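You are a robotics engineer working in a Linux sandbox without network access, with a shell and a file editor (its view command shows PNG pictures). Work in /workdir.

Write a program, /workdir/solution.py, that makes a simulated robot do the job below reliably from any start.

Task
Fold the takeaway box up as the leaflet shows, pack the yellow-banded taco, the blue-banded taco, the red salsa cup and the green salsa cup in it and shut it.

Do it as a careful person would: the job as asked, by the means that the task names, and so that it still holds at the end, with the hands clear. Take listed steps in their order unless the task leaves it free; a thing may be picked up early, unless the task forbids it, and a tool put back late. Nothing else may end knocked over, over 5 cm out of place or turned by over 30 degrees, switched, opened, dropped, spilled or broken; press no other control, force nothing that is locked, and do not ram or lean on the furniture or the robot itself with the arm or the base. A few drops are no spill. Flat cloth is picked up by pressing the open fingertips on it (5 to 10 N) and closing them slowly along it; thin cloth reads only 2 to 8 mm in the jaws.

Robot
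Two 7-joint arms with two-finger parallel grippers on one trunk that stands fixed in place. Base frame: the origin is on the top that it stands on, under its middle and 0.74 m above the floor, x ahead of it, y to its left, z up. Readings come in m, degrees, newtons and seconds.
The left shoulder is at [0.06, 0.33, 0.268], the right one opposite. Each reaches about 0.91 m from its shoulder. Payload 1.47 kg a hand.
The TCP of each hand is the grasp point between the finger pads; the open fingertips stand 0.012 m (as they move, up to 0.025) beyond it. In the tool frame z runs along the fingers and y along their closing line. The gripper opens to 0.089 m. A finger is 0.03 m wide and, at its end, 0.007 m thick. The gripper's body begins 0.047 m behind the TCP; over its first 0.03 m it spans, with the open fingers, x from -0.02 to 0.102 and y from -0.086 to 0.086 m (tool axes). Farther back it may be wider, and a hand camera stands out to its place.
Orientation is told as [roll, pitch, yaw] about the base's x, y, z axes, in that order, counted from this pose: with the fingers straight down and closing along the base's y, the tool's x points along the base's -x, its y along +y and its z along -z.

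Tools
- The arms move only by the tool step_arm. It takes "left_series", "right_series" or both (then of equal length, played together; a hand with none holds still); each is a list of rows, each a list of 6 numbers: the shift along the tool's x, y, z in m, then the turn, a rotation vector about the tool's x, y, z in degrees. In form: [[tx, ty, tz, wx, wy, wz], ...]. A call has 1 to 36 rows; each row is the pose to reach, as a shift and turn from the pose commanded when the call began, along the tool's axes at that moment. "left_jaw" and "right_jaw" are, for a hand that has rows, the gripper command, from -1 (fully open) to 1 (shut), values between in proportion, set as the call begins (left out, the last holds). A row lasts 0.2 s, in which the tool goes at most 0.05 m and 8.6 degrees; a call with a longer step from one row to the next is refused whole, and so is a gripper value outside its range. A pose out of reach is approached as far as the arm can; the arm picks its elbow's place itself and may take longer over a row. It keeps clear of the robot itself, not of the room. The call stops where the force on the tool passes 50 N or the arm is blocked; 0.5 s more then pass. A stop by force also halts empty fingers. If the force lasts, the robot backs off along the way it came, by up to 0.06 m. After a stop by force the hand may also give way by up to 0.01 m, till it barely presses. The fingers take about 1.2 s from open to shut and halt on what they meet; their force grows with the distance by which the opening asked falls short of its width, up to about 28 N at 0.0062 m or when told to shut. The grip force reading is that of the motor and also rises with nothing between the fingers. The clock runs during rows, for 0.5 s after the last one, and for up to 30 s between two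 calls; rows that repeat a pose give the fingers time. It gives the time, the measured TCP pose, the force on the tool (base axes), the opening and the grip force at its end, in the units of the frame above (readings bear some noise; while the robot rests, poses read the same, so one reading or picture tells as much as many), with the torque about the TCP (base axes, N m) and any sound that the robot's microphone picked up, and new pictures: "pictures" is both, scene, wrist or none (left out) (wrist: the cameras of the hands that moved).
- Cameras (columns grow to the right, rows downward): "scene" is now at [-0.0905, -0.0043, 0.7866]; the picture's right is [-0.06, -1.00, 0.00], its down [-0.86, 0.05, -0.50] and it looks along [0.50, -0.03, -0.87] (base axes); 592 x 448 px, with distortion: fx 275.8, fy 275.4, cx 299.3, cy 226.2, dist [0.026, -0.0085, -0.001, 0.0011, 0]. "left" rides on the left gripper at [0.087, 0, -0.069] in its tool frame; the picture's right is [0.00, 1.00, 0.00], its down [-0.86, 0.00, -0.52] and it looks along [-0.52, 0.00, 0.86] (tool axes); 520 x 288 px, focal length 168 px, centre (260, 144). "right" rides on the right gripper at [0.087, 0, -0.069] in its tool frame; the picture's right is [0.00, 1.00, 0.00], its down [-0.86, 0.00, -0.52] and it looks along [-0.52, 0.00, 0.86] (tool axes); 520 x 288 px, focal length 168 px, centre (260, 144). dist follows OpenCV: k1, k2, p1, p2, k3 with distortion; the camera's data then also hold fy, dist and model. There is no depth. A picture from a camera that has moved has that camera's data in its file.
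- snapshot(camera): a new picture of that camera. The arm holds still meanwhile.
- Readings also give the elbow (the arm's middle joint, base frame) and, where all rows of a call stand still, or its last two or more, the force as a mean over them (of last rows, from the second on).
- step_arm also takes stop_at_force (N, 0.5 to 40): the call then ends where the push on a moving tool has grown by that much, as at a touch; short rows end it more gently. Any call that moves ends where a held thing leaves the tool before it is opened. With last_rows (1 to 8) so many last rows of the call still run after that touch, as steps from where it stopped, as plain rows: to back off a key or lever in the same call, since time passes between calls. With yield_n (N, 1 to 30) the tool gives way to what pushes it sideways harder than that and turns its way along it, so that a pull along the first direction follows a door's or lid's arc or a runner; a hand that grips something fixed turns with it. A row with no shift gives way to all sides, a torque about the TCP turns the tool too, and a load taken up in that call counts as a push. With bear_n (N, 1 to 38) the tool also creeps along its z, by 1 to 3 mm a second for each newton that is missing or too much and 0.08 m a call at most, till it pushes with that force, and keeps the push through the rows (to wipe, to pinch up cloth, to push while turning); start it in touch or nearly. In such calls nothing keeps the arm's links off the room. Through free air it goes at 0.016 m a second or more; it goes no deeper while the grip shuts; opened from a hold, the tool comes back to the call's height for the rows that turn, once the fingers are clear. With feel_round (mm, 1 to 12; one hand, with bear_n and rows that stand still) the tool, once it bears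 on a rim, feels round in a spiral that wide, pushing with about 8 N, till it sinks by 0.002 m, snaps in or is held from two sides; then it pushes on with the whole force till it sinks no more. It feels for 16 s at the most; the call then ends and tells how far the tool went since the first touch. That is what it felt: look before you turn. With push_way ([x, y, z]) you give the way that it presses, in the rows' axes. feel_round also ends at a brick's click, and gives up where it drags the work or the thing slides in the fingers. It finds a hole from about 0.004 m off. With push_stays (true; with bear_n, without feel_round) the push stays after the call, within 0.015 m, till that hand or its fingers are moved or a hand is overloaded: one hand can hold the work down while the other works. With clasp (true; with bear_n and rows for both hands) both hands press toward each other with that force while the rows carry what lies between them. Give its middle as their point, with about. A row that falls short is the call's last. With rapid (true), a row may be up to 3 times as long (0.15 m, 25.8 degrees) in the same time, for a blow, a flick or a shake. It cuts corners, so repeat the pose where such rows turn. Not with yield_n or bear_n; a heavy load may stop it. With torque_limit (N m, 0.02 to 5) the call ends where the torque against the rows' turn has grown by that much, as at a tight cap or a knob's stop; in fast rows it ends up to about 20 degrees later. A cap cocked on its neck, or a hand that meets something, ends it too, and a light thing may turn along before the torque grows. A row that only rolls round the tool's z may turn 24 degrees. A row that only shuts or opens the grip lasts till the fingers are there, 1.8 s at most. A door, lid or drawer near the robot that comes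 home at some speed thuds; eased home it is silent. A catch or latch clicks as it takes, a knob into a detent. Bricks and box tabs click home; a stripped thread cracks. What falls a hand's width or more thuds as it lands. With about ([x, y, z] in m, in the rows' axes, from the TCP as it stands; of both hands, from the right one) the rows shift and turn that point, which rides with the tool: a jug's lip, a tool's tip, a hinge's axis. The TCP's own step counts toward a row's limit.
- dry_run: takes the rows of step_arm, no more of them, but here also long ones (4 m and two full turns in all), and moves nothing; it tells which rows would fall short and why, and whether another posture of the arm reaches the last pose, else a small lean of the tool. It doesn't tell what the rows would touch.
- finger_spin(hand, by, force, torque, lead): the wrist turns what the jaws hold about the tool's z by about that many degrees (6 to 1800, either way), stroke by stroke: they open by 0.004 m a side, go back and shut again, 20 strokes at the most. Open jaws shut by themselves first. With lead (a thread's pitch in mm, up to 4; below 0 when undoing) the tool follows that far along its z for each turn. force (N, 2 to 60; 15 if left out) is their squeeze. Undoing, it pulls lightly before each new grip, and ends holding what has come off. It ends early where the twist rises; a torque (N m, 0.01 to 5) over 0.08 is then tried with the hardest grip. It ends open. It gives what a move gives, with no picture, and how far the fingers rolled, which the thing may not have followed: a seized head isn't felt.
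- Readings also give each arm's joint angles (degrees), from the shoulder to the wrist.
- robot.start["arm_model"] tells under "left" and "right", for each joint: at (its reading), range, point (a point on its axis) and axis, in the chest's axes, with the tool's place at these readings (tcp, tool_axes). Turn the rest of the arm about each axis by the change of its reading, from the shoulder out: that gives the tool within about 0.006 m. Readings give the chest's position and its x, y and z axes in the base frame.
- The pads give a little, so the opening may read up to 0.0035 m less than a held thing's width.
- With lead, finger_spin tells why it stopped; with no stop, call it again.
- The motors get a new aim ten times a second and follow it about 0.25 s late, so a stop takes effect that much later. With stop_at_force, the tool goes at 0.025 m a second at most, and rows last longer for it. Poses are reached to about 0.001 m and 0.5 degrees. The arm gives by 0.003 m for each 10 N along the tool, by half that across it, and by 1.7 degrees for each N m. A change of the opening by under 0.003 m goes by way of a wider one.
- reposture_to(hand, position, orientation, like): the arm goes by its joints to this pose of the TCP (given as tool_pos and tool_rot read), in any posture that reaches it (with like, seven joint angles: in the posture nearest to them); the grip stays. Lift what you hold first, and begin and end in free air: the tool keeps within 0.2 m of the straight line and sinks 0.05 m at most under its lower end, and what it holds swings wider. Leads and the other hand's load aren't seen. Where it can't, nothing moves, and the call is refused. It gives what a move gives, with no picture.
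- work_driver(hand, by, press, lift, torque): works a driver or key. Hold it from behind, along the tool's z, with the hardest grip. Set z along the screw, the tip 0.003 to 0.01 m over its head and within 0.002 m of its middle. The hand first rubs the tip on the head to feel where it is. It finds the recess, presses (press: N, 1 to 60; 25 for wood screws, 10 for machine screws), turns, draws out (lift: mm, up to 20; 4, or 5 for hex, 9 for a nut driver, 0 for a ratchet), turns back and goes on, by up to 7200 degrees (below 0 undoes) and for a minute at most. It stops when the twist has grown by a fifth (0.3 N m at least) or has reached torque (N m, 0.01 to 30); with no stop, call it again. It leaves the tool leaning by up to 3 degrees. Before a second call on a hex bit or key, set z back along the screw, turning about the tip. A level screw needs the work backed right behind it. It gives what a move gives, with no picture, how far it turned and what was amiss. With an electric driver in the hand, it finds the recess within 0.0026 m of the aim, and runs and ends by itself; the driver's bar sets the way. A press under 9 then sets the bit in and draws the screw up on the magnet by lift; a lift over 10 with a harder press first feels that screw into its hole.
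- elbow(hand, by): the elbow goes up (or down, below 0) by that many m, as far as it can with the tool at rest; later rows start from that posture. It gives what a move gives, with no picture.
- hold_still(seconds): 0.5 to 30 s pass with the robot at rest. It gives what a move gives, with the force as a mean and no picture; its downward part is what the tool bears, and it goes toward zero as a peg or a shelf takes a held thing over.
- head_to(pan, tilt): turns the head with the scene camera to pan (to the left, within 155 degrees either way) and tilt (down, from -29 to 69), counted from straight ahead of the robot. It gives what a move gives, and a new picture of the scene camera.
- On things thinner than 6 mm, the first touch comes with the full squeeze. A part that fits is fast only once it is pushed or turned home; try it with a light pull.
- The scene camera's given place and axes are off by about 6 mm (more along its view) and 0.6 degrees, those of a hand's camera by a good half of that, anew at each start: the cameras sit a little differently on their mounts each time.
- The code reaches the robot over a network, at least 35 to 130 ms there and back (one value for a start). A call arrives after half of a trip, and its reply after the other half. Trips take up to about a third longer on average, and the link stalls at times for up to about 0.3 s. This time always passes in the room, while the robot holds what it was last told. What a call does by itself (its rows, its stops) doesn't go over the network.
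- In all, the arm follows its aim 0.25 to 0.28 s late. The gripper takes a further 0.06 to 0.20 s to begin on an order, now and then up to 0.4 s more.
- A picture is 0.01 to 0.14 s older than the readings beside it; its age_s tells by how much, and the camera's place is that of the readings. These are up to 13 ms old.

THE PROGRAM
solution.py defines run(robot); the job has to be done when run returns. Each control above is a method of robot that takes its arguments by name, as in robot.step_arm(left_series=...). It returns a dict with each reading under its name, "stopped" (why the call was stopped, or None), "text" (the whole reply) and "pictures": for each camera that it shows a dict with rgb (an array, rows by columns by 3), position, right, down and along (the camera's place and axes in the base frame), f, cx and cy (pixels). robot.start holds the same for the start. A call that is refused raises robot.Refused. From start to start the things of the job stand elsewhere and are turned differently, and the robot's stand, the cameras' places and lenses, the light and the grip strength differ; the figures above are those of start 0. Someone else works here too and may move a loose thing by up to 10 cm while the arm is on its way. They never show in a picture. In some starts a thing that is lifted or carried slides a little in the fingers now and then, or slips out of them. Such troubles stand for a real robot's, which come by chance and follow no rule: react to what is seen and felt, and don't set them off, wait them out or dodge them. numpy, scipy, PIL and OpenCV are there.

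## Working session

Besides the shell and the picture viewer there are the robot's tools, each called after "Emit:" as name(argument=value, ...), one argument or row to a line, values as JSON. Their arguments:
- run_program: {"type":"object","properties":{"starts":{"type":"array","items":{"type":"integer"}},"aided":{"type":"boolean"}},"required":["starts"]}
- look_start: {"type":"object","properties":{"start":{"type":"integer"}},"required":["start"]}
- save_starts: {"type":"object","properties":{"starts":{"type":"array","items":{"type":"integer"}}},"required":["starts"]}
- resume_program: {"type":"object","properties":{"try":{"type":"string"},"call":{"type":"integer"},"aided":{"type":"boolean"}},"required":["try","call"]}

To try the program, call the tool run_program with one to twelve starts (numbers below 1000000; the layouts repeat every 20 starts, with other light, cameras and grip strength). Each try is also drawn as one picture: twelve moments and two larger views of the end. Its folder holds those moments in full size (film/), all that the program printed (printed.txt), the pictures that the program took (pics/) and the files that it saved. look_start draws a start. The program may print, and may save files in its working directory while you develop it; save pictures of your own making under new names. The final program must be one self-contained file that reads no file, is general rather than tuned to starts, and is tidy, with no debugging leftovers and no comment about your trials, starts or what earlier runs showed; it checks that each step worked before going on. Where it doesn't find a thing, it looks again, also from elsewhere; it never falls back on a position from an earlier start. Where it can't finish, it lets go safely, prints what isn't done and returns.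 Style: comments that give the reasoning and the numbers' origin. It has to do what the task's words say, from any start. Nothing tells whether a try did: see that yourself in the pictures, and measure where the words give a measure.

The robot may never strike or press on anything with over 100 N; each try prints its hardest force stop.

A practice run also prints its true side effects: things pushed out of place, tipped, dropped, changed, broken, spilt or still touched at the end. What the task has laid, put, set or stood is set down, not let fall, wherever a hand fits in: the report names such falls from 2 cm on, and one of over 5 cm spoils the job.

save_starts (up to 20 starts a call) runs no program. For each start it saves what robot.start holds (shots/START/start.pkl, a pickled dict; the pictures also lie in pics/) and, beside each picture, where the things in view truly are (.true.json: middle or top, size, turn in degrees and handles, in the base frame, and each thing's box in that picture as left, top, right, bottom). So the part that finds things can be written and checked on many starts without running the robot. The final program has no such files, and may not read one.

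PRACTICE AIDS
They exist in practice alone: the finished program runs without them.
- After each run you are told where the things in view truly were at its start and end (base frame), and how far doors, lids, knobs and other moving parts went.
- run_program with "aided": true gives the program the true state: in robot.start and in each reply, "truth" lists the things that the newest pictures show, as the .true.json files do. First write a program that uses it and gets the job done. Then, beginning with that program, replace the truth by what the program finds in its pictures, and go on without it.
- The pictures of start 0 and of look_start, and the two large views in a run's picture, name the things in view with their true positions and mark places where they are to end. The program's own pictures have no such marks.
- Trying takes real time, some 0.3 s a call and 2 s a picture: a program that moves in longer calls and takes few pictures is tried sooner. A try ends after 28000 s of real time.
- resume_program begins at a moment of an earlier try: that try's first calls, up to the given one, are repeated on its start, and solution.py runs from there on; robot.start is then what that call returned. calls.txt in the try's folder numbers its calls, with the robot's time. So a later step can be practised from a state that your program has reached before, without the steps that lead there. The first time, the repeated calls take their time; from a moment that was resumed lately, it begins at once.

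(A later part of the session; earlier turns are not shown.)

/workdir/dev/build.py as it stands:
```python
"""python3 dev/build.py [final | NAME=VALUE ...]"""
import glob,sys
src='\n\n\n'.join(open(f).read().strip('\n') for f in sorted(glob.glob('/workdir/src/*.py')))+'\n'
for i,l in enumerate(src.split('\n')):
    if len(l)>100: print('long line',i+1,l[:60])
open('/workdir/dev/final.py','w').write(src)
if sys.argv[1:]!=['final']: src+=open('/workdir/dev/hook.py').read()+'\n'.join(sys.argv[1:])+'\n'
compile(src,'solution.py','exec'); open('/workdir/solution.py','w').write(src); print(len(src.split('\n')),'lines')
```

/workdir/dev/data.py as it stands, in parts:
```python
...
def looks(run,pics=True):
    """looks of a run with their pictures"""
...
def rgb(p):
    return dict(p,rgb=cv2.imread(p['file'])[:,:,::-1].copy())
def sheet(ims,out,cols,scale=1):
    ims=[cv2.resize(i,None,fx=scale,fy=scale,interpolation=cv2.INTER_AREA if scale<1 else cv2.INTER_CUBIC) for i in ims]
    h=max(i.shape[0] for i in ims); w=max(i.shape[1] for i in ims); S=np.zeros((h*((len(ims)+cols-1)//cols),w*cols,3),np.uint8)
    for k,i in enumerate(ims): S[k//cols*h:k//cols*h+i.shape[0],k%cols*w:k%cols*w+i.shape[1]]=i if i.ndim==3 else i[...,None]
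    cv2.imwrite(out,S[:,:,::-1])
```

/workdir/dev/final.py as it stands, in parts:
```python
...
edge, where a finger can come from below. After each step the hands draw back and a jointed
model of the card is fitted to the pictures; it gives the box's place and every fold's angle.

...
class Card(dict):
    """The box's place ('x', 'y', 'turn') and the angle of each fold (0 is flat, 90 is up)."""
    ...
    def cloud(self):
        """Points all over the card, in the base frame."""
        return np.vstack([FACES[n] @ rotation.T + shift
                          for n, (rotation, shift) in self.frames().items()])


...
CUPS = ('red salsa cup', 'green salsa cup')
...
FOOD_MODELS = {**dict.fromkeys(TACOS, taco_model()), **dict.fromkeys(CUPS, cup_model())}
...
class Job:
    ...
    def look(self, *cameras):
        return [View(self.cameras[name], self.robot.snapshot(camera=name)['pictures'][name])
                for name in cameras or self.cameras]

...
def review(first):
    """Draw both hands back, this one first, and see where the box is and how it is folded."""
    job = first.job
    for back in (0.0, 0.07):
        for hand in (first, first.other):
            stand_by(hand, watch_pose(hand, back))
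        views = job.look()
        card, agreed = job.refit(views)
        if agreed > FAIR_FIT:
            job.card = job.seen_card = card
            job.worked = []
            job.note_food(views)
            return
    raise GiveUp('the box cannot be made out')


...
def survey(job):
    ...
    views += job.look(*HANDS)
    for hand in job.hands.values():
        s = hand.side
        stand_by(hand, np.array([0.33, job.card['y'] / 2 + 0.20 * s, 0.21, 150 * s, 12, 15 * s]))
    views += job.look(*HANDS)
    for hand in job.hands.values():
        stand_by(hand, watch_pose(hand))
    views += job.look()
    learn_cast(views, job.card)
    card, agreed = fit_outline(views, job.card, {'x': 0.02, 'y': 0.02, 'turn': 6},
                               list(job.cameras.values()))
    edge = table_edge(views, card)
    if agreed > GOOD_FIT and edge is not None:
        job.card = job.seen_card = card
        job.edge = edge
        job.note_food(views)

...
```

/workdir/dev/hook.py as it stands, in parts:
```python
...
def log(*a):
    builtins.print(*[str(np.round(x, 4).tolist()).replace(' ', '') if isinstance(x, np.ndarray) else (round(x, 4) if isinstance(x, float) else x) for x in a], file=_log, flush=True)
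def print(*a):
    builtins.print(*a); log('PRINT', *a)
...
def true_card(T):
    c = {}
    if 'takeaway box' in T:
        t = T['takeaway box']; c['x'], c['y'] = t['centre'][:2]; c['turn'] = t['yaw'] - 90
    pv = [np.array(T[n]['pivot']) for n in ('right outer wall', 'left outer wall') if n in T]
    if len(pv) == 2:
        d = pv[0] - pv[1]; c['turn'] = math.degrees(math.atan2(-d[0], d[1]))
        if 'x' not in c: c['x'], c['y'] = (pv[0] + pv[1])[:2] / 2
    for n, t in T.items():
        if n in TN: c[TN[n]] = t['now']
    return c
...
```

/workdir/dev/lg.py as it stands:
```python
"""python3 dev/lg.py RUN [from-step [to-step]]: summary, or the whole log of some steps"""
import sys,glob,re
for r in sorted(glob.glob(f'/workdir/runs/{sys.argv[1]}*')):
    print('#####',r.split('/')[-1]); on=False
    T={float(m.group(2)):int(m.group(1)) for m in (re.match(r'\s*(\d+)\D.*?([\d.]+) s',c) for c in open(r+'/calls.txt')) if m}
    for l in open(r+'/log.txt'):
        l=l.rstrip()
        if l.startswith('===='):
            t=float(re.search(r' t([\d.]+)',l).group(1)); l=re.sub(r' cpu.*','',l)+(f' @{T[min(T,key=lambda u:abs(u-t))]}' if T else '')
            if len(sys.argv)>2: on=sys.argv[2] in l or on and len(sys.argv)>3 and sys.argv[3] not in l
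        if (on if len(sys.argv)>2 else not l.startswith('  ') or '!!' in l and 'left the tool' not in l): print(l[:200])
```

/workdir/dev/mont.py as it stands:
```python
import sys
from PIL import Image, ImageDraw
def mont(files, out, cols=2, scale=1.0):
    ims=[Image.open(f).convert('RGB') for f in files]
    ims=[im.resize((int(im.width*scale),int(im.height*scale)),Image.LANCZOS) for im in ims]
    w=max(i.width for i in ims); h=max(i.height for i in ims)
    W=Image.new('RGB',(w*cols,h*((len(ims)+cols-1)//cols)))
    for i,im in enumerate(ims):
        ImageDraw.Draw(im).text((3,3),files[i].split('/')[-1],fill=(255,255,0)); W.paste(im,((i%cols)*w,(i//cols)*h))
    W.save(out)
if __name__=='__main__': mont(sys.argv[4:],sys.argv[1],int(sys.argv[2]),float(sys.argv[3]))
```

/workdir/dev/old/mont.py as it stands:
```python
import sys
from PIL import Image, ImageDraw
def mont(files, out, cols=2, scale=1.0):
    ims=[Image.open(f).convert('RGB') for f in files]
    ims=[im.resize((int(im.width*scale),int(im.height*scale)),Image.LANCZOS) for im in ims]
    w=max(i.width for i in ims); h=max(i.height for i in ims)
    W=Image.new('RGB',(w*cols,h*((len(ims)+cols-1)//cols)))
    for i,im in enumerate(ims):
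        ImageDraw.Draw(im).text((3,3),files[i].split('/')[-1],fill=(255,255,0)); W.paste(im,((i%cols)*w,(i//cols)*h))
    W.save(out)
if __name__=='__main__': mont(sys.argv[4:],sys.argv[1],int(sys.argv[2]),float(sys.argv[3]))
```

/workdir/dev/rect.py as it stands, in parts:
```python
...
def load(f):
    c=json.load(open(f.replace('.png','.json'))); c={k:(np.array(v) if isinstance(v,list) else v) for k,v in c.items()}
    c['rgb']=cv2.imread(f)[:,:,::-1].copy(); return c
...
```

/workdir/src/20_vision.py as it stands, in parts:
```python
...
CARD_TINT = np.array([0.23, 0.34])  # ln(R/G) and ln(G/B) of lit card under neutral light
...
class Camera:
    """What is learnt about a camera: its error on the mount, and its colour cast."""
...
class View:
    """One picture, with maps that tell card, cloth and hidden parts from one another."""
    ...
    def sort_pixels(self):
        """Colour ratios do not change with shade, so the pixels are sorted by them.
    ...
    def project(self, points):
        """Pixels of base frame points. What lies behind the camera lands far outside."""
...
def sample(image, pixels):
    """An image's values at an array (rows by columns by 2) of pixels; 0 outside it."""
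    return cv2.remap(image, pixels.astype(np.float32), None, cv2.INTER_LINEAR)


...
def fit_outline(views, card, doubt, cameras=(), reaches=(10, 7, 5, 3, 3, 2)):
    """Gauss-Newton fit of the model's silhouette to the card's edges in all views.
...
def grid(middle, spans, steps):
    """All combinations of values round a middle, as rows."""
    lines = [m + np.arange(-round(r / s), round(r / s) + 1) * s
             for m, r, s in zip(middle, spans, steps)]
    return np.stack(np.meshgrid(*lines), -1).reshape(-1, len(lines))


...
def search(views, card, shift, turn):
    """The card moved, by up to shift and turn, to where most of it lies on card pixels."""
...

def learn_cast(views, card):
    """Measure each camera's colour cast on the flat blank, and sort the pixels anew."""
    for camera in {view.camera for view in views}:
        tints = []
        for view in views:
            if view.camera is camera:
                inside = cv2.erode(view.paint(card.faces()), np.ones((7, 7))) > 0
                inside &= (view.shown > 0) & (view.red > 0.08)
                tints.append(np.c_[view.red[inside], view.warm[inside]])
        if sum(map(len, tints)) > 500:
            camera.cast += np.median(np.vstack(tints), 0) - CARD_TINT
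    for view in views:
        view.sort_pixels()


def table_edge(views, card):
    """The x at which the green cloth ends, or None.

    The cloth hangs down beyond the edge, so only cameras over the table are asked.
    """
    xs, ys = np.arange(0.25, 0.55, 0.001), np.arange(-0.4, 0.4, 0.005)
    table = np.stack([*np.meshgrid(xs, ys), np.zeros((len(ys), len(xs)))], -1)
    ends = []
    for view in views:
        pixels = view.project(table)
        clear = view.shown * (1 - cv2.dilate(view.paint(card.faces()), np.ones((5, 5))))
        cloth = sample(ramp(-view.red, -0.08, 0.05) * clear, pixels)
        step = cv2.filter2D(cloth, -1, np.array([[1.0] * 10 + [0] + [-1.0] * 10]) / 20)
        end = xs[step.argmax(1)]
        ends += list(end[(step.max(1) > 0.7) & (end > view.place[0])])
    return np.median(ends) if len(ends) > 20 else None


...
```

```bash
cd /workdir; ls runs/073_start11 runs/073_start11/film | head -40; for s in 11 19; do python3 dev/lg.py 073_start$s 'red salsa' 'green salsa' | cut -c1-150 | head -40; done
```

```text
runs/073_start11:
calls.txt
film
film.png
log.txt
looks.pkl
pics
printed.txt
solution.py
state.pkl

runs/073_start11/film:
00_0s.png
01_68s.png
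02_146s.png
03_244s.png
04_400s.png
05_482s.png
06_605s.png
07_742s.png
08_881s.png
09_917s.png
10_964s.png
11_992s.png
##### 073_start11
==== pack the red salsa cup t917.1 @443
  stand_by:3T t920 R[60,-229,180] e[-1,1,0] F[0,0,0] w88.8 g0
  go_over:17 t924 L[-189,201,112] e[0,0,2] F[0,0,0] w68.4 g0
SIGHT red [1.0,0.0,-0.0]
  close_in:24 t925 L[-190,201,55] e[0,1,0] F[0,0,0] w68.4 g0
SIGHT red [2.0,0.0,-0.0]
  close_in:21 t926 L[-189,199,54] e[0,-1,0] F[0,0,1] w68.4 g0
  close_in:22F t928 L[-189,200,19] e[0,0,0] F[0,0,-1] w68.4 g0
  squeeze:10J t931 L[-191,200,16] e[0,0,0] F[0,0,0] w44.9 g11
  squeeze:21J t932 L[-190,200,17] e[0,0,0] F[0,0,0] w53.9 g0
  squeeze:10J t934 L[-191,200,16] e[0,0,0] F[0,0,0] w44.9 g13
  squeeze:15 t936 L[-191,200,28] e[0,0,0] F[0,0,0] w44.9 g14
  pack:18 t937 L[-191,200,46] e[0,0,1] F[0,0,0] w44.9 g14
   !! step_arm ['stopped in row 8 (left hand): the held thing left the tool; the commanded pose is now the measured one']
  pack:22T t941 L[-75,201,109] e[0,0,0] F[0,0,0] w42.8 g0
PRINT While trying to pack the red salsa cup: the left hand was stopped: stopped in row 8 (left hand): the held thing left the tool; the commanded pos
  stand_by:3T t943 L[57,148,169] e[1,1,0] F[0,-1,0] w40.0 g0
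  stand_by:6J t946 L[59,150,179] e[0,0,0] F[0,0,0] w88.6 g0
  stand_by:3T t948 R[61,-148,179] e[0,2,0] F[0,1,0] w88.8 g0
REVIEW t948.6 at[0.315,0.001,-0] err[0.4,0.5,-0.1] fit0.92 front=90 back=84 LO=90 LR=89 LI=91 LFE=90 LBE=90 RO=90 RR=89/93 RI=91/86 RFE=90 RBE=90
FOOD yelIN[-3,-57,17]y-1t0 bluIN[1,-19,17]y-1t0 red? gre[1,-1]
  stand_by:3T t952 R[61,-228,180] e[-1,2,0] F[0,-1,0] w88.8 g0
  stand_by:3T t955 L[39,441,258] e[-1,1,0] F[0,1,0] w88.6 g0
  go_over:17 t958 L[-65,279,111] e[0,-2,0] F[0,-1,0] w68.8 g0
SIGHT red None
PRINT While trying to pack the red salsa cup: the red salsa cup is gone.
  stand_by:3T t960 L[58,148,175] e[1,-1,1] F[0,0,0] w68.8 g0
  stand_by:6J t962 L[60,150,181] e[1,-1,1] F[0,0,0] w88.7 g0
  stand_by:3T t964 R[61,-149,179] e[1,1,-1] F[0,1,0] w88.8 g0
REVIEW t963.6 at[0.316,0.001,-0] err[0.6,0.7,-0.1] fit0.93 front=91 back=84 LO=90 LR=89 LI=91 LFE=90 LBE=90 RO=90 RR=89/93 RI=91/86 RFE=90 RBE=90
FOOD yelIN[-3,-57,17]y-1t0 bluIN[1,-19,17]y-1t0 red[0,-4]t77 gre[2,0]
  stand_by:3T t967 R[62,-230,180] e[0,0,0] F[0,-1,0] w88.8 g0
  go_over:17 t969 L[-75,260,110] e[0,1,-1] F[-1,0,0] w69.1 g0
SIGHT red [10.0,13.0,0.0]
  go_over:17 t972 L[-64,278,110] e[1,0,0] F[0,0,0] w69.1 g0
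SIGHT red None
PRINT While trying to pack the red salsa cup: the red salsa cup is gone.
  stand_by:3T t974 L[55,148,175] e[-2,-1,1] F[0,0,0] w69.1 g0
  stand_by:6J t976 L[57,150,181] e[-2,-1,1] F[0,0,0] w88.8 g0
##### 073_start19
==== pack the red salsa cup t843.9 @404
  stand_by:3T t847 R[59,-231,181] e[-1,-1,1] F[0,0,0] w88.7 g0
  go_over:17 t850 L[-100,260,111] e[1,0,1] F[0,0,0] w68.7 g0
SIGHT red [-0.0,-2.0,-0.0]
  close_in:24 t851 L[-102,260,55] e[0,0,-1] F[0,0,0] w68.7 g0
SIGHT red [0.0,-2.0,-0.0]
  close_in:21 t852 L[-102,259,56] e[0,-1,-1] F[-1,0,1] w68.7 g0
  close_in:22F t854 L[-101,262,19] e[1,3,-3] F[0,1,1] w68.7 g0
  squeeze:10J t857 L[-102,262,14] e[1,3,-3] F[0,0,0] w45.4 g11
  squeeze:21J t858 L[-102,262,16] e[1,3,-3] F[0,0,0] w54.0 g0
  squeeze:10J t860 L[-102,262,15] e[1,3,-2] F[0,0,0] w45.4 g14
  squeeze:15 t862 L[-104,262,27] e[-1,2,-2] F[0,0,0] w45.4 g14
  pack:18 t863 L[-102,262,46] e[1,2,-1] F[0,1,0] w45.4 g13
   !! step_arm ['stopped in row 10 (left hand): the held thing left the tool; the commanded pose is now the measured one']
  pack:22T t867 L[0,104,111] e[0,0,0] F[-1,-2,1] w40.1 g0
PRINT While trying to pack the red salsa cup: the left hand was stopped: stopped in row 10 (left hand): the held thing left the tool; the commanded po
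  stand_by:3T t870 L[59,151,169] e[2,4,0] F[0,0,0] w40.1 g0
  stand_by:6J t874 L[61,150,180] e[1,0,0] F[0,0,0] w88.3 g0
  stand_by:3T t875 R[58,-149,179] e[-1,1,-1] F[0,1,0] w88.7 g0
REVIEW t876.0 at[0.345,-0.021,0] err[2.3,-0.3,0.0] fit0.91 front=90 back=84 LO=90 LR=89 LI=91 LFE=90 LBE=90 RO=90 RR=89/82 RI=91/97 RFE=90 RBE=90
FOOD yelIN[-4,-58,17]y-0t0 bluIN[-1,-19,17]y-0t0 red[0,-2] gre[35,-22]
  stand_by:3T t879 R[60,-228,181] e[0,2,1] F[0,0,0] w88.7 g0
  go_over:17 t882 L[-38,211,110] e[0,1,0] F[0,0,0] w68.5 g0
SIGHT red [-0.0,-2.0,-0.0]
  close_in:24 t884 L[-39,212,55] e[0,2,-1] F[0,-1,0] w68.5 g0
SIGHT red [0.0,-2.0,-0.0]
  close_in:21 t884 L[-38,209,56] e[0,0,0] F[0,-1,0] w68.5 g0
  close_in:22F t887 L[-39,210,21] e[-1,1,0] F[0,0,-1] w68.5 g0
  squeeze:10J t889 L[-40,210,17] e[-1,1,0] F[0,0,0] w44.5 g10
  squeeze:21J t890 L[-40,210,18] e[-1,1,0] F[0,0,0] w54.1 g0
  squeeze:10J t892 L[-40,210,17] e[-1,1,0] F[0,0,0] w45.0 g14
  squeeze:15 t894 L[-39,210,29] e[0,1,0] F[0,0,0] w45.0 g14
  pack:18 t895 L[-40,209,46] e[-1,0,0] F[0,1,0] w45.0 g14
  pack:22T t900 L[-33,43,98] e[-1,1,-1] F[0,-1,0] w45.0 g13
  set_down:2F t904 L[-31,41,36] e[-1,0,0] F[0,0,1] w45.0 g13
  set_down:3 t905 L[-31,41,21] e[-1,0,1] F[-1,0,0] w45.0 g13
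  set_down:5J t907 L[-31,41,22] e[-1,0,1] F[0,0,0] w51.5 g0
  set_down:6 t908 L[-32,42,112] e[-2,1,1] F[0,1,-1] w51.5 g0
  pack:33J t910 L[-29,42,122] e[-1,1,1] F[0,0,0] w88.9 g0
```

```bash
cd /workdir; python3 - <<'E'
import json,glob,numpy as np
for s in range(20):
    T={}
    for f in glob.glob(f'shots/{s}/pics/*.true.json'):
        j=json.load(open(f)); j=j if isinstance(j,list) else j.get('things',j)
        for t in j: T[t['name']]=t
    o=[f"{n[:3]}({t['centre'][0]:.3f},{t['centre'][1]:.3f}"+(f",{t['yaw']%180:.0f})" if 'taco' in n else ')') for n,t in sorted(T.items()) if 'taco' in n or 'cup' in n]
    print(s,*o,[n for n in T if 'takeaway' not in n and 'taco' not in n and 'cup' not in n])
E
```

```text
0 blu(0.212,-0.279,111) gre(0.306,0.318) red(0.233,0.344) yel(0.093,-0.197,5) []
1 blu(0.301,-0.331,68) gre(0.336,0.418) yel(0.146,-0.191,112) []
2 blu(0.219,-0.377,101) gre(0.190,0.233) red(0.098,0.193) yel(0.343,-0.319,141) []
3 blu(0.277,-0.345,19) red(0.364,0.384) yel(0.222,-0.231,133) []
4 blu(0.151,-0.193,130) red(0.314,0.408) yel(0.268,-0.254,131) []
5 blu(0.208,-0.247,108) gre(0.314,0.476) red(0.276,0.365) yel(0.077,-0.144,110) []
6 blu(0.112,-0.494,158) gre(0.200,0.218) red(0.284,0.193) yel(0.230,-0.381,13) []
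7 blu(0.269,-0.307,41) gre(0.202,0.375) red(0.346,0.324) yel(0.079,-0.192,58) []
8 blu(0.303,-0.311,21) red(0.329,0.368) yel(0.043,-0.164,147) []
9 blu(0.076,-0.187,151) gre(0.327,0.348) red(0.239,0.415) yel(0.269,-0.341,116) []
10 blu(0.053,-0.225,156) gre(0.244,0.399) red(0.191,0.285) yel(0.276,-0.335,150) []
11 blu(0.057,-0.479,107) gre(0.203,0.212) red(0.130,0.202) yel(0.245,-0.364,169) []
12 blu(0.158,-0.267,101) gre(0.270,0.352) red(0.341,0.288) yel(0.319,-0.336,127) []
13 blu(0.095,-0.182,42) gre(0.302,0.304) red(0.234,0.329) yel(0.280,-0.264,170) []
14 blu(0.108,-0.184,168) gre(0.381,0.282) red(0.276,0.387) yel(0.276,-0.258,172) []
15 blu(0.168,-0.497,57) gre(0.247,0.258) red(0.025,0.221) yel(0.205,-0.375,21) []
16 blu(0.235,-0.320,98) red(0.338,0.374) yel(0.079,-0.167,12) []
17 blu(0.325,-0.338,144) gre(0.215,0.402) red(0.304,0.354) yel(0.274,-0.207,27) []
18 blu(0.225,-0.248,106) gre(0.165,0.451) red(0.261,0.390) yel(0.309,-0.213,93) []
19 blu(0.318,-0.328,88) gre(0.213,0.369) red(0.244,0.240) yel(0.221,-0.340,117) []
```

Emit:
save_starts(
  starts=[100,101,102,103,104,105,106,107,108,109,110,111,112,113,114,115,116,117,118,119],
)

```text
shots/100: start.pkl, pics/000_scene.true.json, pics/000_right.true.json, pics/000_left.true.json
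shots/101: start.pkl, pics/000_scene.true.json, pics/000_right.true.json, pics/000_left.true.json
shots/102: start.pkl, pics/000_scene.true.json, pics/000_right.true.json, pics/000_left.true.json
shots/103: start.pkl, pics/000_scene.true.json, pics/000_right.true.json, pics/000_left.true.json
shots/104: start.pkl, pics/000_scene.true.json, pics/000_right.true.json, pics/000_left.true.json
shots/105: start.pkl, pics/000_scene.true.json, pics/000_right.true.json, pics/000_left.true.json
shots/106: start.pkl, pics/000_scene.true.json, pics/000_right.true.json, pics/000_left.true.json
shots/107: start.pkl, pics/000_scene.true.json, pics/000_right.true.json, pics/000_left.true.json
shots/108: start.pkl, pics/000_scene.true.json, pics/000_right.true.json, pics/000_left.true.json
shots/109: start.pkl, pics/000_scene.true.json, pics/000_right.true.json, pics/000_left.true.json
shots/110: start.pkl, pics/000_scene.true.json, pics/000_right.true.json, pics/000_left.true.json
shots/111: start.pkl, pics/000_scene.true.json, pics/000_right.true.json, pics/000_left.true.json
shots/112: start.pkl, pics/000_scene.true.json, pics/000_right.true.json, pics/000_left.true.json
shots/113: start.pkl, pics/000_scene.true.json, pics/000_right.true.json, pics/000_left.true.json
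shots/114: start.pkl, pics/000_scene.true.json, pics/000_right.true.json, pics/000_left.true.json
shots/115: start.pkl, pics/000_scene.true.json, pics/000_right.true.json, pics/000_left.true.json
shots/116: start.pkl, pics/000_scene.true.json, pics/000_right.true.json, pics/000_left.true.json
shots/117: start.pkl, pics/000_scene.true.json, pics/000_right.true.json, pics/000_left.true.json
shots/118: start.pkl, pics/000_scene.true.json, pics/000_right.true.json, pics/000_left.true.json
shots/119: start.pkl, pics/000_scene.true.json, pics/000_right.true.json, pics/000_left.true.json
```

```bash
cd /workdir; python3 - <<'E'
import sys; sys.path.insert(0,'dev'); from sub import sub
s=open('src/20_vision.py').read()
a=s.index('def learn_cast'); b=s.index('def table_edge')
sub('20', s[a:b], '''def learn_cast(views, points):
    """Measure each camera's colour cast, and sort the pixels anew.

    At least a quarter of the points have to lie on the blank. It is the reddest large thing on
    the table, so its tint is found as the peak nearest to the reddest quarter.
    """
    for camera in {view.camera for view in views}:
        tints = np.vstack([sample(np.dstack([v.red, v.warm, v.light]), v.project(points[None]))[0]
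                           for v in views if v.camera is camera])
        tints = tints[tints[:, 2] > 0.5, :2]
        if len(tints) > 200:
            peak = tints[tints[:, 0] >= np.percentile(tints[:, 0], 75)]
            for _ in range(6):
                peak = tints[np.linalg.norm(tints - np.median(peak, 0), axis=1) < 0.1]
            camera.cast += np.median(peak, 0) - CARD_TINT
    for view in views:
        view.sort_pixels()


''')
sub('50','''    views = job.look()
    job.card = search(views, job.card, 0.21, 75)
''','''    views = job.look()
    learn_cast(views, grid((0.22, 0, 0), (0.12, 0.3, 0), (0.005, 0.005, 1)))
    job.card = search(views, job.card, 0.21, 75)
''')
sub('50','learn_cast(views, job.card)','learn_cast(views, job.card.cloud())')
E
python3 dev/build.py; cat dev/lib.py
cat > /tmp/t1.py <<'E'
exec(open('/workdir/dev/lib.py').read())
for r in sorted(glob.glob('/workdir/runs/07[23]_*')):
    L=looks(r); L=[l for l in L if l['kind'].startswith('survey')][:6]
    cams={k:Camera(.004,.4) for k in ('scene','left','right')}
    V=[View(cams[k],rgb(p)) for k,p in L[0]['pics'].items()]
    learn_cast(V, grid((0.22, 0, 0), (0.12, 0.3, 0), (0.005, 0.005, 1)))
    c1={k:c.cast.copy() for k,c in cams.items()}
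    card=search(V,Card({'x':.25}),.21,75)
    V+=[View(cams[k],rgb(p)) for l in L[1:4] for k,p in l['pics'].items()]
    learn_cast(V,card.cloud())
    card,a=fit_outline(V,card,{'x':.02,'y':.02,'turn':6},list(cams.values()))
    print(r[-12:],*[f"{k[0]}{np.round(c1[k],2)}->{np.round(c.cast,2)}" for k,c in cams.items()],round(a,2),table_edge(V,card))
E
python3 /tmp/t1.py
```

```text
1966 lines
import sys,time; sys.path.insert(0,'/workdir/dev')
from data import *
exec(compile(open('/workdir/dev/final.py').read(),'final','exec'))
/072_start17 s[-0.01 -0.01]->[-0.01 -0.01] l[0.03 0.01]->[ 0.02 -0.  ] r[0.02 0.01]->[0.02 0.  ] 0.98 0.40700000000000014
s/072_start6 s[0.   0.01]->[0.01 0.01] l[-0.01  0.02]->[-0.    0.02] r[-0.01  0.02]->[-0.01  0.02] 0.95 0.3560000000000001
s/073_start0 s[ 0.01 -0.01]->[ 0.01 -0.02] l[ 0.02 -0.04]->[ 0.02 -0.04] r[0.05 0.01]->[0.05 0.01] 0.97 0.40700000000000014
/073_start10 s[-0.05 -0.02]->[-0.04 -0.02] l[ 0.   -0.01]->[ 0.   -0.01] r[-0.03 -0.01]->[-0.03 -0.02] 0.95 0.40600000000000014
/073_start11 s[-0.02 -0.04]->[-0.01 -0.04] l[-0.03 -0.04]->[-0.02 -0.04] r[-0.02 -0.04]->[-0.01 -0.04] 0.99 0.3550000000000001
/073_start12 s[0.03 0.02]->[0.03 0.02] l[0.02 0.02]->[0.02 0.02] r[ 0.01 -0.01]->[ 0.01 -0.01] 0.99 0.40500000000000014
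/073_start14 s[0.03 0.02]->[0.03 0.02] l[-0.24 -0.17]->[-0.23 -0.17] r[0.01 0.  ]->[0.02 0.01] 0.96 0.40600000000000014
/073_start19 s[0.02 0.01]->[0.02 0.01] l[-0.   -0.03]->[-0.   -0.03] r[-0.01 -0.02]->[-0.01 -0.02] 0.96 0.40600000000000014
s/073_start2 s[0.05 0.01]->[0.05 0.01] l[ 0.   -0.03]->[ 0.01 -0.03] r[ 0.01 -0.03]->[ 0.01 -0.03] 0.96 0.40600000000000014
s/073_start5 s[0.02 0.01]->[0.02 0.01] l[ 0.04 -0.01]->[ 0.04 -0.01] r[-0.01 -0.03]->[-0.   -0.03] 0.96 0.40500000000000014
s/073_start6 s[0.   0.01]->[0.01 0.01] l[-0.01  0.02]->[-0.    0.02] r[-0.02  0.02]->[-0.01  0.02] 0.96 0.3560000000000001
s/073_start7 s[0.   0.05]->[0.   0.04] l[0.03 0.05]->[0.03 0.05] r[-0.    0.03]->[-0.    0.03] 0.97 0.40600000000000014
s/073_start8 s[0.04 0.06]->[0.04 0.06] l[-0.    0.02]->[-0.    0.02] r[0.02 0.06]->[0.03 0.06] 0.98 0.40600000000000014
s/073_start9 s[-0.04 -0.  ]->[-0.04 -0.01] l[-0.02 -0.03]->[-0.02 -0.03] r[0.01 0.  ]->[ 0.01 -0.  ] 0.95 0.40500000000000014
```

```bash
cd /workdir; cat > /tmp/t2.py <<'E'
exec(open('/workdir/dev/lib.py').read())
ims=[]
for s in list(range(20))+list(range(100,120)):
    st=pickle.load(open(f'/workdir/shots/{s}/start.pkl','rb'))
    cams={k:Camera(.004,.4) for k in ('scene','left','right')}
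    V=[View(cams[k],st['pictures'][k]) for k in cams]
    learn_cast(V, grid((0.22, 0, 0), (0.12, 0.3, 0), (0.005, 0.005, 1)))
    o=[]
    for k,v in zip(cams,V):
        g=v.rgb.mean(2); sharp=np.percentile(np.abs(cv2.Laplacian(cv2.GaussianBlur(g,(0,0),.8),-1)),99)/g.mean()*100
        noise=np.median(np.abs(cv2.Laplacian(g,-1)))/g.mean()*100
        o.append(f"{k[0]}{np.round(v.camera.cast,2).tolist()} m{g.mean():.0f} sat{(v.rgb.max(2)>253).mean():.2f} sh{sharp:.0f} n{noise:.0f}".replace(', ',','))
        if s>=100 and k!='scene': ims.append(cv2.putText(v.picture['rgb'].copy(),f'{s}{k[0]}',(5,30),0,1,(255,0,0),2))
    print(s,*o)
sheet(ims,'/tmp/a.png',8,.4)
E
python3 /tmp/t2.py
```

```text
0 s[0.01,-0.01] m112 sat0.00 sh26 n4 l[0.0,-0.04] m110 sat0.00 sh27 n5 r[0.0,0.0] m102 sat0.00 sh32 n8
1 s[0.02,0.03] m102 sat0.00 sh28 n4 l[-0.01,0.01] m103 sat0.00 sh27 n5 r[-0.01,0.01] m105 sat0.00 sh23 n4
2 s[0.05,0.01] m109 sat0.00 sh22 n3 l[0.0,-0.03] m122 sat0.00 sh24 n4 r[-0.01,-0.04] m97 sat0.00 sh23 n4
3 s[0.01,-0.02] m133 sat0.02 sh24 n4 l[0.0,0.0] m106 sat0.00 sh14 n3 r[-0.02,-0.04] m107 sat0.00 sh17 n3
4 s[0.0,-0.05] m110 sat0.00 sh26 n4 l[-0.05,-0.11] m130 sat0.00 sh25 n5 r[-0.03,-0.08] m96 sat0.00 sh18 n4
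5 s[0.03,0.01] m125 sat0.03 sh27 n3 l[0.04,-0.01] m95 sat0.00 sh17 n4 r[-0.01,-0.03] m103 sat0.00 sh21 n4
6 s[0.0,0.01] m128 sat0.00 sh23 n3 l[-0.01,0.01] m108 sat0.00 sh20 n4 r[-0.01,0.02] m104 sat0.00 sh24 n4
7 s[0.0,0.05] m120 sat0.00 sh20 n3 l[0.02,0.05] m127 sat0.01 sh31 n6 r[-0.01,0.03] m104 sat0.00 sh21 n4
8 s[0.04,0.06] m126 sat0.01 sh20 n3 l[-0.01,0.02] m102 sat0.00 sh28 n6 r[0.02,0.06] m86 sat0.00 sh22 n5
9 s[-0.04,-0.01] m126 sat0.00 sh24 n4 l[-0.02,-0.03] m111 sat0.00 sh30 n6 r[-0.0,-0.02] m111 sat0.00 sh29 n6
10 s[-0.04,-0.01] m144 sat0.01 sh20 n3 l[-0.01,-0.02] m141 sat0.00 sh17 n3 r[-0.04,-0.03] m136 sat0.02 sh24 n4
11 s[-0.01,-0.04] m141 sat0.03 sh22 n3 l[0.0,0.0] m94 sat0.00 sh27 n7 r[-0.02,-0.04] m100 sat0.00 sh35 n6
12 s[0.03,0.02] m131 sat0.02 sh25 n4 l[0.01,0.02] m108 sat0.00 sh17 n3 r[0.01,-0.01] m120 sat0.00 sh21 n4
13 s[0.02,0.01] m134 sat0.03 sh26 n3 l[0.03,-0.0] m113 sat0.00 sh32 n7 r[0.03,0.0] m108 sat0.00 sh15 n3
14 s[0.03,0.02] m132 sat0.01 sh19 n3 l[-0.24,-0.17] m145 sat0.05 sh22 n4 r[0.01,-0.0] m98 sat0.00 sh35 n6
15 s[0.02,0.03] m112 sat0.00 sh24 n3 l[0.0,0.0] m94 sat0.00 sh20 n5 r[0.01,0.04] m59 sat0.00 sh23 n5
16 s[-0.05,-0.04] m112 sat0.00 sh18 n3 l[-0.0,-0.04] m99 sat0.00 sh34 n9 r[-0.01,-0.02] m94 sat0.00 sh27 n6
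17 s[-0.01,-0.01] m114 sat0.00 sh28 n4 l[0.0,0.0] m108 sat0.00 sh15 n3 r[0.02,0.01] m97 sat0.00 sh30 n6
18 s[-0.03,0.01] m142 sat0.05 sh18 n3 l[-0.02,0.01] m112 sat0.00 sh18 n4 r[-0.03,0.01] m98 sat0.00 sh21 n4
19 s[0.03,0.01] m134 sat0.02 sh27 n3 l[-0.01,-0.03] m131 sat0.00 sh21 n4 r[-0.01,-0.03] m108 sat0.00 sh26 n5
100 s[-0.03,-0.06] m139 sat0.03 sh26 n4 l[-0.05,-0.11] m131 sat0.00 sh18 n4 r[-0.01,-0.05] m121 sat0.00 sh22 n4
101 s[0.02,-0.06] m151 sat0.07 sh21 n3 l[0.04,-0.01] m105 sat0.00 sh28 n6 r[-0.01,-0.04] m145 sat0.04 sh18 n3
102 s[0.03,0.02] m121 sat0.00 sh19 n3 l[-0.02,-0.02] m109 sat0.00 sh28 n5 r[0.04,0.03] m99 sat0.00 sh20 n4
103 s[-0.03,-0.05] m153 sat0.07 sh19 n3 l[-0.04,-0.04] m111 sat0.00 sh22 n4 r[-0.04,-0.06] m121 sat0.00 sh19 n4
104 s[0.02,-0.02] m109 sat0.00 sh30 n4 l[0.0,-0.02] m116 sat0.00 sh20 n4 r[0.02,-0.02] m91 sat0.00 sh25 n4
105 s[0.01,-0.03] m110 sat0.00 sh21 n3 l[0.05,0.01] m99 sat0.00 sh17 n3 r[0.01,-0.01] m102 sat0.00 sh21 n4
106 s[0.01,0.01] m114 sat0.01 sh25 n4 l[0.0,0.0] m93 sat0.00 sh28 n7 r[0.04,0.02] m102 sat0.02 sh17 n3
107 s[0.04,0.02] m116 sat0.00 sh24 n3 l[0.07,0.03] m110 sat0.00 sh25 n5 r[0.01,-0.02] m91 sat0.00 sh28 n5
108 s[-0.01,-0.02] m133 sat0.04 sh23 n3 l[-0.01,-0.0] m143 sat0.09 sh18 n3 r[-0.0,0.02] m138 sat0.14 sh24 n3
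109 s[0.02,-0.0] m105 sat0.00 sh25 n4 l[0.03,-0.01] m104 sat0.00 sh27 n6 r[0.0,-0.03] m104 sat0.00 sh20 n4
110 s[0.01,-0.03] m111 sat0.00 sh19 n3 l[0.06,-0.01] m136 sat0.06 sh28 n5 r[-0.0,-0.04] m102 sat0.00 sh34 n6
111 s[-0.09,-0.05] m138 sat0.00 sh27 n3 l[-0.26,-0.12] m147 sat0.12 sh14 n2 r[-0.07,-0.04] m118 sat0.00 sh27 n4
112 s[-0.01,0.02] m131 sat0.01 sh18 n3 l[-0.0,0.01] m108 sat0.00 sh31 n6 r[-0.06,-0.03] m104 sat0.00 sh24 n5
113 s[0.02,0.03] m117 sat0.00 sh22 n4 l[0.05,0.01] m117 sat0.00 sh27 n5 r[0.02,0.01] m111 sat0.00 sh13 n3
114 s[-0.01,-0.06] m126 sat0.01 sh23 n3 l[0.01,-0.06] m126 sat0.00 sh18 n3 r[-0.03,-0.05] m113 sat0.00 sh26 n4
115 s[-0.03,-0.04] m122 sat0.00 sh19 n3 l[-0.03,-0.02] m108 sat0.00 sh23 n4 r[-0.03,-0.02] m79 sat0.00 sh20 n4
116 s[-0.0,-0.0] m100 sat0.00 sh19 n3 l[0.05,0.04] m106 sat0.00 sh24 n4 r[0.0,0.0] m88 sat0.00 sh20 n5
117 s[0.02,-0.09] m117 sat0.00 sh27 n4 l[-0.03,-0.08] m125 sat0.01 sh23 n4 r[-0.05,-0.08] m102 sat0.00 sh23 n4
118 s[-0.03,-0.02] m117 sat0.00 sh24 n3 l[-0.02,-0.02] m112 sat0.00 sh17 n3 r[-0.05,-0.04] m108 sat0.00 sh14 n3
119 s[0.08,0.01] m116 sat0.00 sh25 n3 l[0.0,0.0] m124 sat0.00 sh14 n3 r[0.01,-0.04] m107 sat0.00 sh21 n4
```

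View /tmp/a.png

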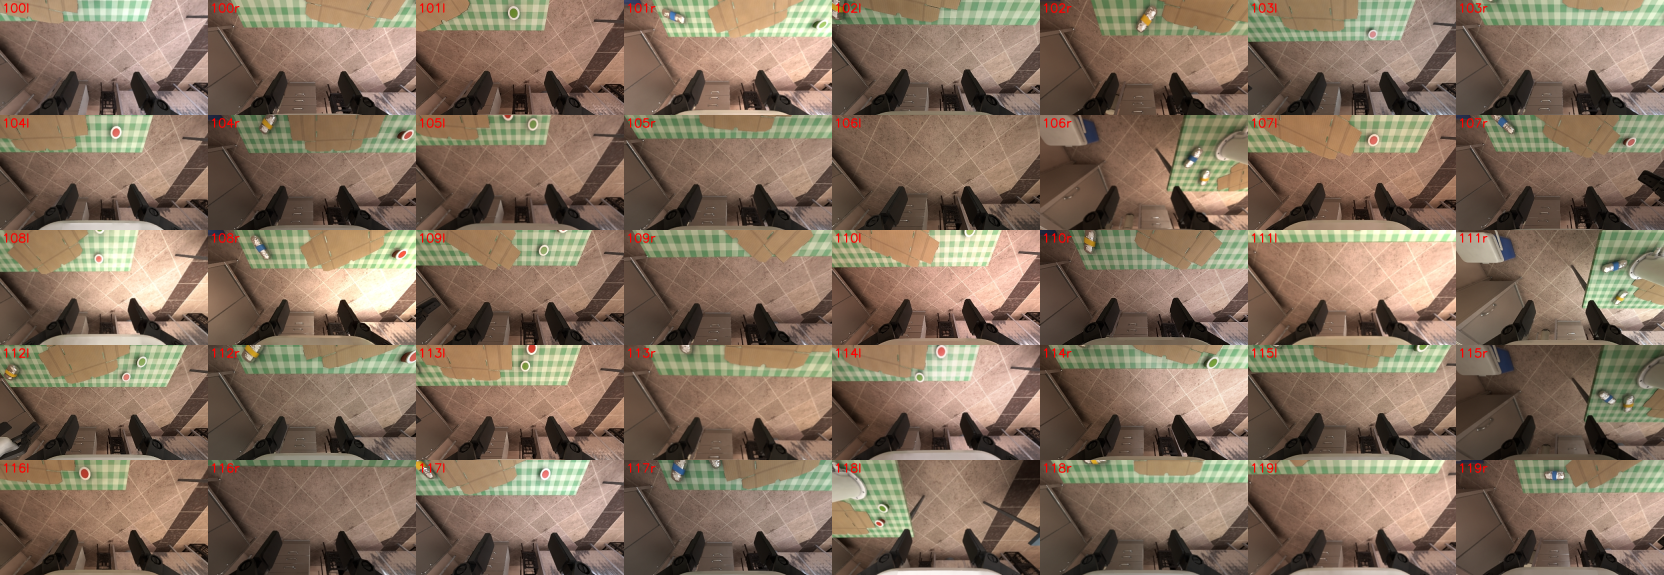

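```bash
cd /workdir; python3 dev/mont.py /tmp/a.png 3 0.9 shots/14/pics/000_left.png $(ls runs/073_start14/pics/*left.png | sed -n '2p;3p') shots/108/pics/000_scene.png shots/111/pics/000_scene.png shots/101/pics/000_scene.png
```

```text
(no output)
```

View /tmp/a.png

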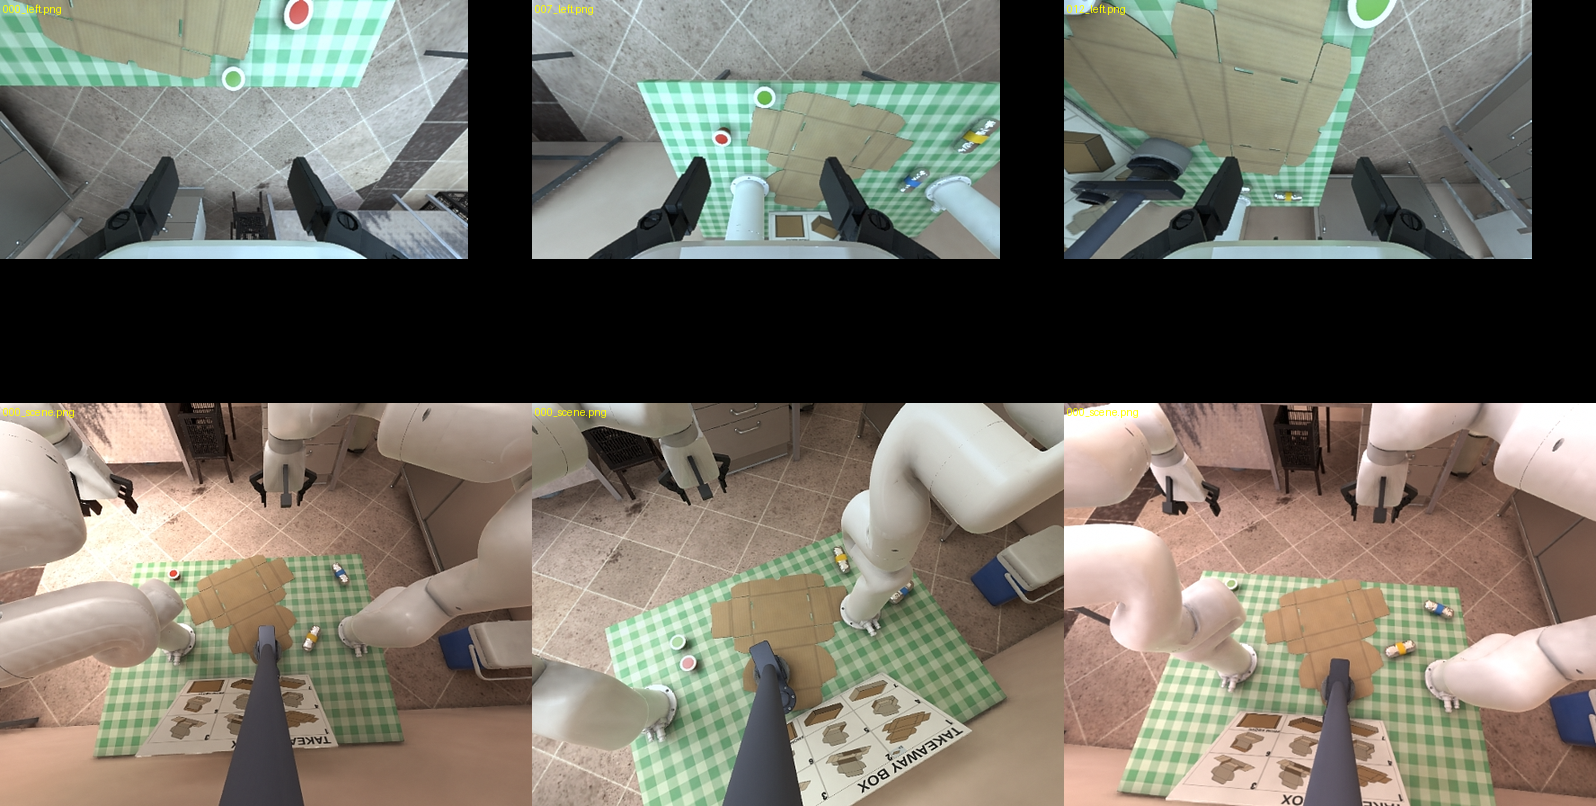

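```bash
cd /workdir; cat > /tmp/t3.py <<'E'
exec(open('/workdir/dev/lib.py').read())
R={n:[] for n in CUPS}; crops={n:[] for n in CUPS}
def add(tag,v,T):
    for n in CUPS:
        t=T.get(n)
        if not t or t['tilt']>5: continue
        pts,_,col=FOOD_MODELS[n]; c=np.array(t['centre']); P=pts+[c[0],c[1],c[2]-.015]
        px=v.project(P)
        if (px<3).any() or (px>v.size-3).any(): continue
        r=np.linalg.norm(pts[:,:2],axis=1); S=sample(np.dstack([v.red,v.warm,v.light]),px[None])[0]
        d=np.median(S[r<.009],0); g=np.median(S[(r>.017)&(r<.0205)],0)
        if g[2]<.9 or abs(g[0])>.15: continue
        R[n].append(np.r_[d,g]); m=px.mean(0); s=np.ptp(px,axis=0).max()*1.6
        crops[n].append(cv2.resize(cv2.getRectSubPix(v.picture['rgb'],(int(s),int(s)),tuple(m)),(60,60)))
for s in list(range(20))+list(range(100,120)):
    st=pickle.load(open(f'/workdir/shots/{s}/start.pkl','rb'))
    for k in ('scene','left','right'):
        v=View(Camera(.004,.4),st['pictures'][k])
        if k=='scene' or s==14: learn_cast([v], grid((0.22, 0, 0), (0.12, 0.3, 0), (0.005, 0.005, 1)))
        j=json.load(open(f'/workdir/shots/{s}/pics/000_{k}.true.json')); j=j if isinstance(j,list) else j['things']
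        add(s,v,{t['name']:t for t in j})
for r in sorted(glob.glob('/workdir/runs/073_*')):
    if '14' in r: continue
    for l in looks(r):
        if not l['kind'].startswith(('close_in','pack','survey')): continue
        for k,p in l['pics'].items():
            c=Camera(.004,.4); c.error,c.cast=l['cams'][k]; add(r,View(c,rgb(p)),{t['name'].replace('takeaway box ',''):t for t in l['truth']})
ims=[]
for n in CUPS:
    A=np.array(R[n]); key=A[:,0] if 'red' in n else A[:,1]; o=np.argsort(key)
    print(n,len(A))
    for i in list(o[:14])+list(o[len(o)//5::len(o)//5]): print('  ',np.round(A[i],2))
    ims+=[crops[n][i] for i in o[:48]]
sheet(ims,'/tmp/a.png',24)
E
python3 /tmp/t3.py
```

```text
red salsa cup 118
   [-0.01  0.12  1.47 -0.05  0.21  1.3 ]
   [ 0.05  0.13  1.45 -0.02  0.23  1.31]
   [ 0.05  0.14  1.46 -0.02  0.23  1.32]
   [ 0.09  0.07  1.53 -0.01  0.16  1.37]
   [0.1  0.06 1.57 0.04 0.08 1.52]
   [0.1  0.06 1.57 0.07 0.1  1.28]
   [0.11 0.04 1.44 0.02 0.1  1.35]
   [0.13 0.05 1.43 0.02 0.11 1.33]
   [0.14 0.1  1.39 0.07 0.11 1.35]
   [ 0.14  0.07  1.48 -0.    0.14  1.36]
   [0.14 0.17 1.21 0.13 0.17 1.21]
   [0.15 0.16 0.92 0.1  0.11 1.  ]
   [0.16 0.19 0.92 0.14 0.15 0.95]
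   [0.16 0.06 1.53 0.1  0.16 1.21]
   [0.32 0.1  1.52 0.12 0.22 1.46]
   [ 0.49  0.14  1.41 -0.06  0.21  1.44]
   [0.57 0.11 1.5  0.07 0.09 1.6 ]
   [1.03 0.28 1.36 0.05 0.12 1.44]
   [1.27 0.47 1.18 0.06 0.14 1.33]
green salsa cup 115
   [0.07 0.07 1.32 0.07 0.07 1.33]
   [0.1  0.1  1.   0.09 0.09 1.06]
   [0.04 0.11 1.56 0.04 0.12 1.53]
   [-0.05  0.15  1.49 -0.08  0.22  1.36]
   [-0.05  0.16  1.41 -0.08  0.21  1.34]
   [-0.04  0.16  1.36 -0.08  0.21  1.28]
   [0.16 0.16 0.92 0.13 0.14 0.93]
   [0.1  0.17 1.22 0.1  0.18 1.19]
   [-0.02  0.17  1.44 -0.13  0.32  1.25]
   [-0.01  0.17  1.49 -0.04  0.23  1.37]
   [-0.01  0.17  1.49 -0.04  0.23  1.36]
   [0.06 0.17 1.44 0.08 0.16 1.33]
   [0.11 0.18 1.02 0.11 0.17 1.02]
   [-0.02  0.18  1.29 -0.13  0.29  1.  ]
   [-0.08  0.25  1.43 -0.07  0.23  1.42]
   [-0.08  0.34  1.27 -0.04  0.21  1.4 ]
   [-0.14  0.53  1.09 -0.06  0.23  1.4 ]
   [-0.28  0.97  1.39 -0.09  0.23  1.74]
```

View /tmp/a.png

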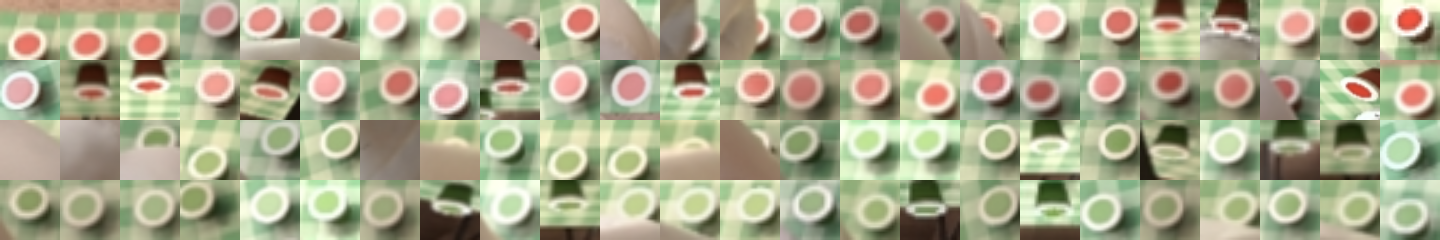

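```bash
cd /workdir; cat > /tmp/t3.py <<'E'
exec(open('/workdir/dev/lib.py').read())
R={n:[] for n in CUPS}; crops={n:[] for n in CUPS}
def add(tag,v,T):
    for n in CUPS:
        t=T.get(n)
        if not t or t['tilt']>5: continue
        pts,_,col=FOOD_MODELS[n]; c=np.array(t['centre']); P=pts+[c[0],c[1],c[2]-.015]
        px=v.project(P)
        if (px<3).any() or (px>v.size-3).any() or np.ptp(px,axis=0).min()<14: continue
        r=np.linalg.norm(pts[:,:2],axis=1); S=sample(np.dstack([v.red,v.warm,np.log(v.rgb[...,2]+3)]),px[None])[0]
        d=np.median(S[r<.009],0); g=np.median(S[(r>.017)&(r<.0205)],0)
        if g[2]<4.3: continue
        R[n].append(np.r_[d[:2],g[:2],g[2]-d[2],np.ptp(px,axis=0).max()]); m=px.mean(0); s=np.ptp(px,axis=0).max()*1.8
        crops[n].append(cv2.resize(cv2.getRectSubPix(v.picture['rgb'],(int(s),int(s)),tuple(m)),(100,100)))
for s in list(range(20))+list(range(100,120)):
    st=pickle.load(open(f'/workdir/shots/{s}/start.pkl','rb'))
    for k in ('left','right'):
        v=View(Camera(.004,.4),st['pictures'][k])
        if s==14: learn_cast([v], grid((0.22, 0, 0), (0.12, 0.3, 0), (0.005, 0.005, 1)))
        j=json.load(open(f'/workdir/shots/{s}/pics/000_{k}.true.json')); j=j if isinstance(j,list) else j['things']
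        add(s,v,{t['name']:t for t in j})
for r in sorted(glob.glob('/workdir/runs/07[23]_*')):
    if '14' in r: continue
    for l in looks(r):
        if not l['kind'].startswith(('close_in','pack','survey')): continue
        for k,p in l['pics'].items():
            c=Camera(.004,.4); c.error,c.cast=l['cams'][k]; add(r,View(c,rgb(p)),{t['name'].replace('takeaway box ',''):t for t in l['truth']})
ims=[]
for n in CUPS:
    A=np.array(R[n]); o=np.argsort(A[:,4])
    print(n,len(A))
    for i in list(o[:10])+list(o[len(o)//5::len(o)//5]): print('  ',np.round(A[i],2).tolist())
    ims+=[crops[n][i] for i in o[:28]]
sheet(ims,'/tmp/a.png',14)
E
python3 /tmp/t3.py
```

```text
red salsa cup 52
   [0.1, 0.06, 0.07, 0.1, -0.3, 16.21]
   [0.1, 0.06, 0.04, 0.08, -0.25, 16.21]
   [0.35, 0.02, 0.05, 0.07, 0.06, 16.42]
   [0.46, 0.04, 0.05, 0.07, 0.09, 16.42]
   [0.41, -0.0, 0.04, 0.02, 0.34, 21.82]
   [0.7, 0.11, 0.1, 0.14, 0.43, 29.8]
   [0.53, 0.15, 0.01, 0.13, 0.45, 21.69]
   [0.68, 0.07, 0.02, 0.07, 0.46, 20.04]
   [0.55, 0.09, 0.04, 0.09, 0.5, 21.43]
   [0.54, 0.07, 0.01, 0.1, 0.54, 24.95]
   [0.55, 0.07, 0.0, 0.1, 0.54, 24.9]
   [0.98, 0.26, 0.09, 0.17, 0.98, 23.88]
   [1.03, 0.31, 0.01, 0.05, 1.28, 28.46]
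   [1.07, 0.29, 0.1, 0.09, 1.46, 21.5]
   [1.28, 0.43, 0.08, 0.11, 1.72, 22.67]
green salsa cup 48
   [-0.03, 0.22, -0.09, 0.24, -0.17, 16.52]
   [-0.04, 0.2, -0.08, 0.23, -0.17, 16.52]
   [-0.03, 0.23, -0.09, 0.24, -0.15, 16.52]
   [-0.03, 0.2, -0.08, 0.23, -0.15, 16.52]
   [-0.09, 0.23, -0.04, 0.13, 0.04, 15.72]
   [-0.12, 0.34, -0.03, 0.16, 0.16, 15.72]
   [-0.13, 0.36, -0.02, 0.1, 0.42, 26.32]
   [-0.19, 0.6, 0.01, 0.1, 0.59, 22.77]
   [-0.16, 0.5, -0.07, 0.19, 0.59, 19.12]
   [-0.14, 0.45, 0.02, 0.09, 0.68, 26.27]
   [-0.14, 0.45, 0.02, 0.09, 0.68, 26.27]
   [-0.22, 0.83, -0.1, 0.22, 0.89, 20.01]
   [-0.25, 1.21, -0.06, 0.28, 1.05, 57.58]
   [-0.23, 1.02, 0.01, 0.14, 1.25, 33.83]
   [-0.31, 1.16, 0.0, 0.15, 1.44, 42.43]
```

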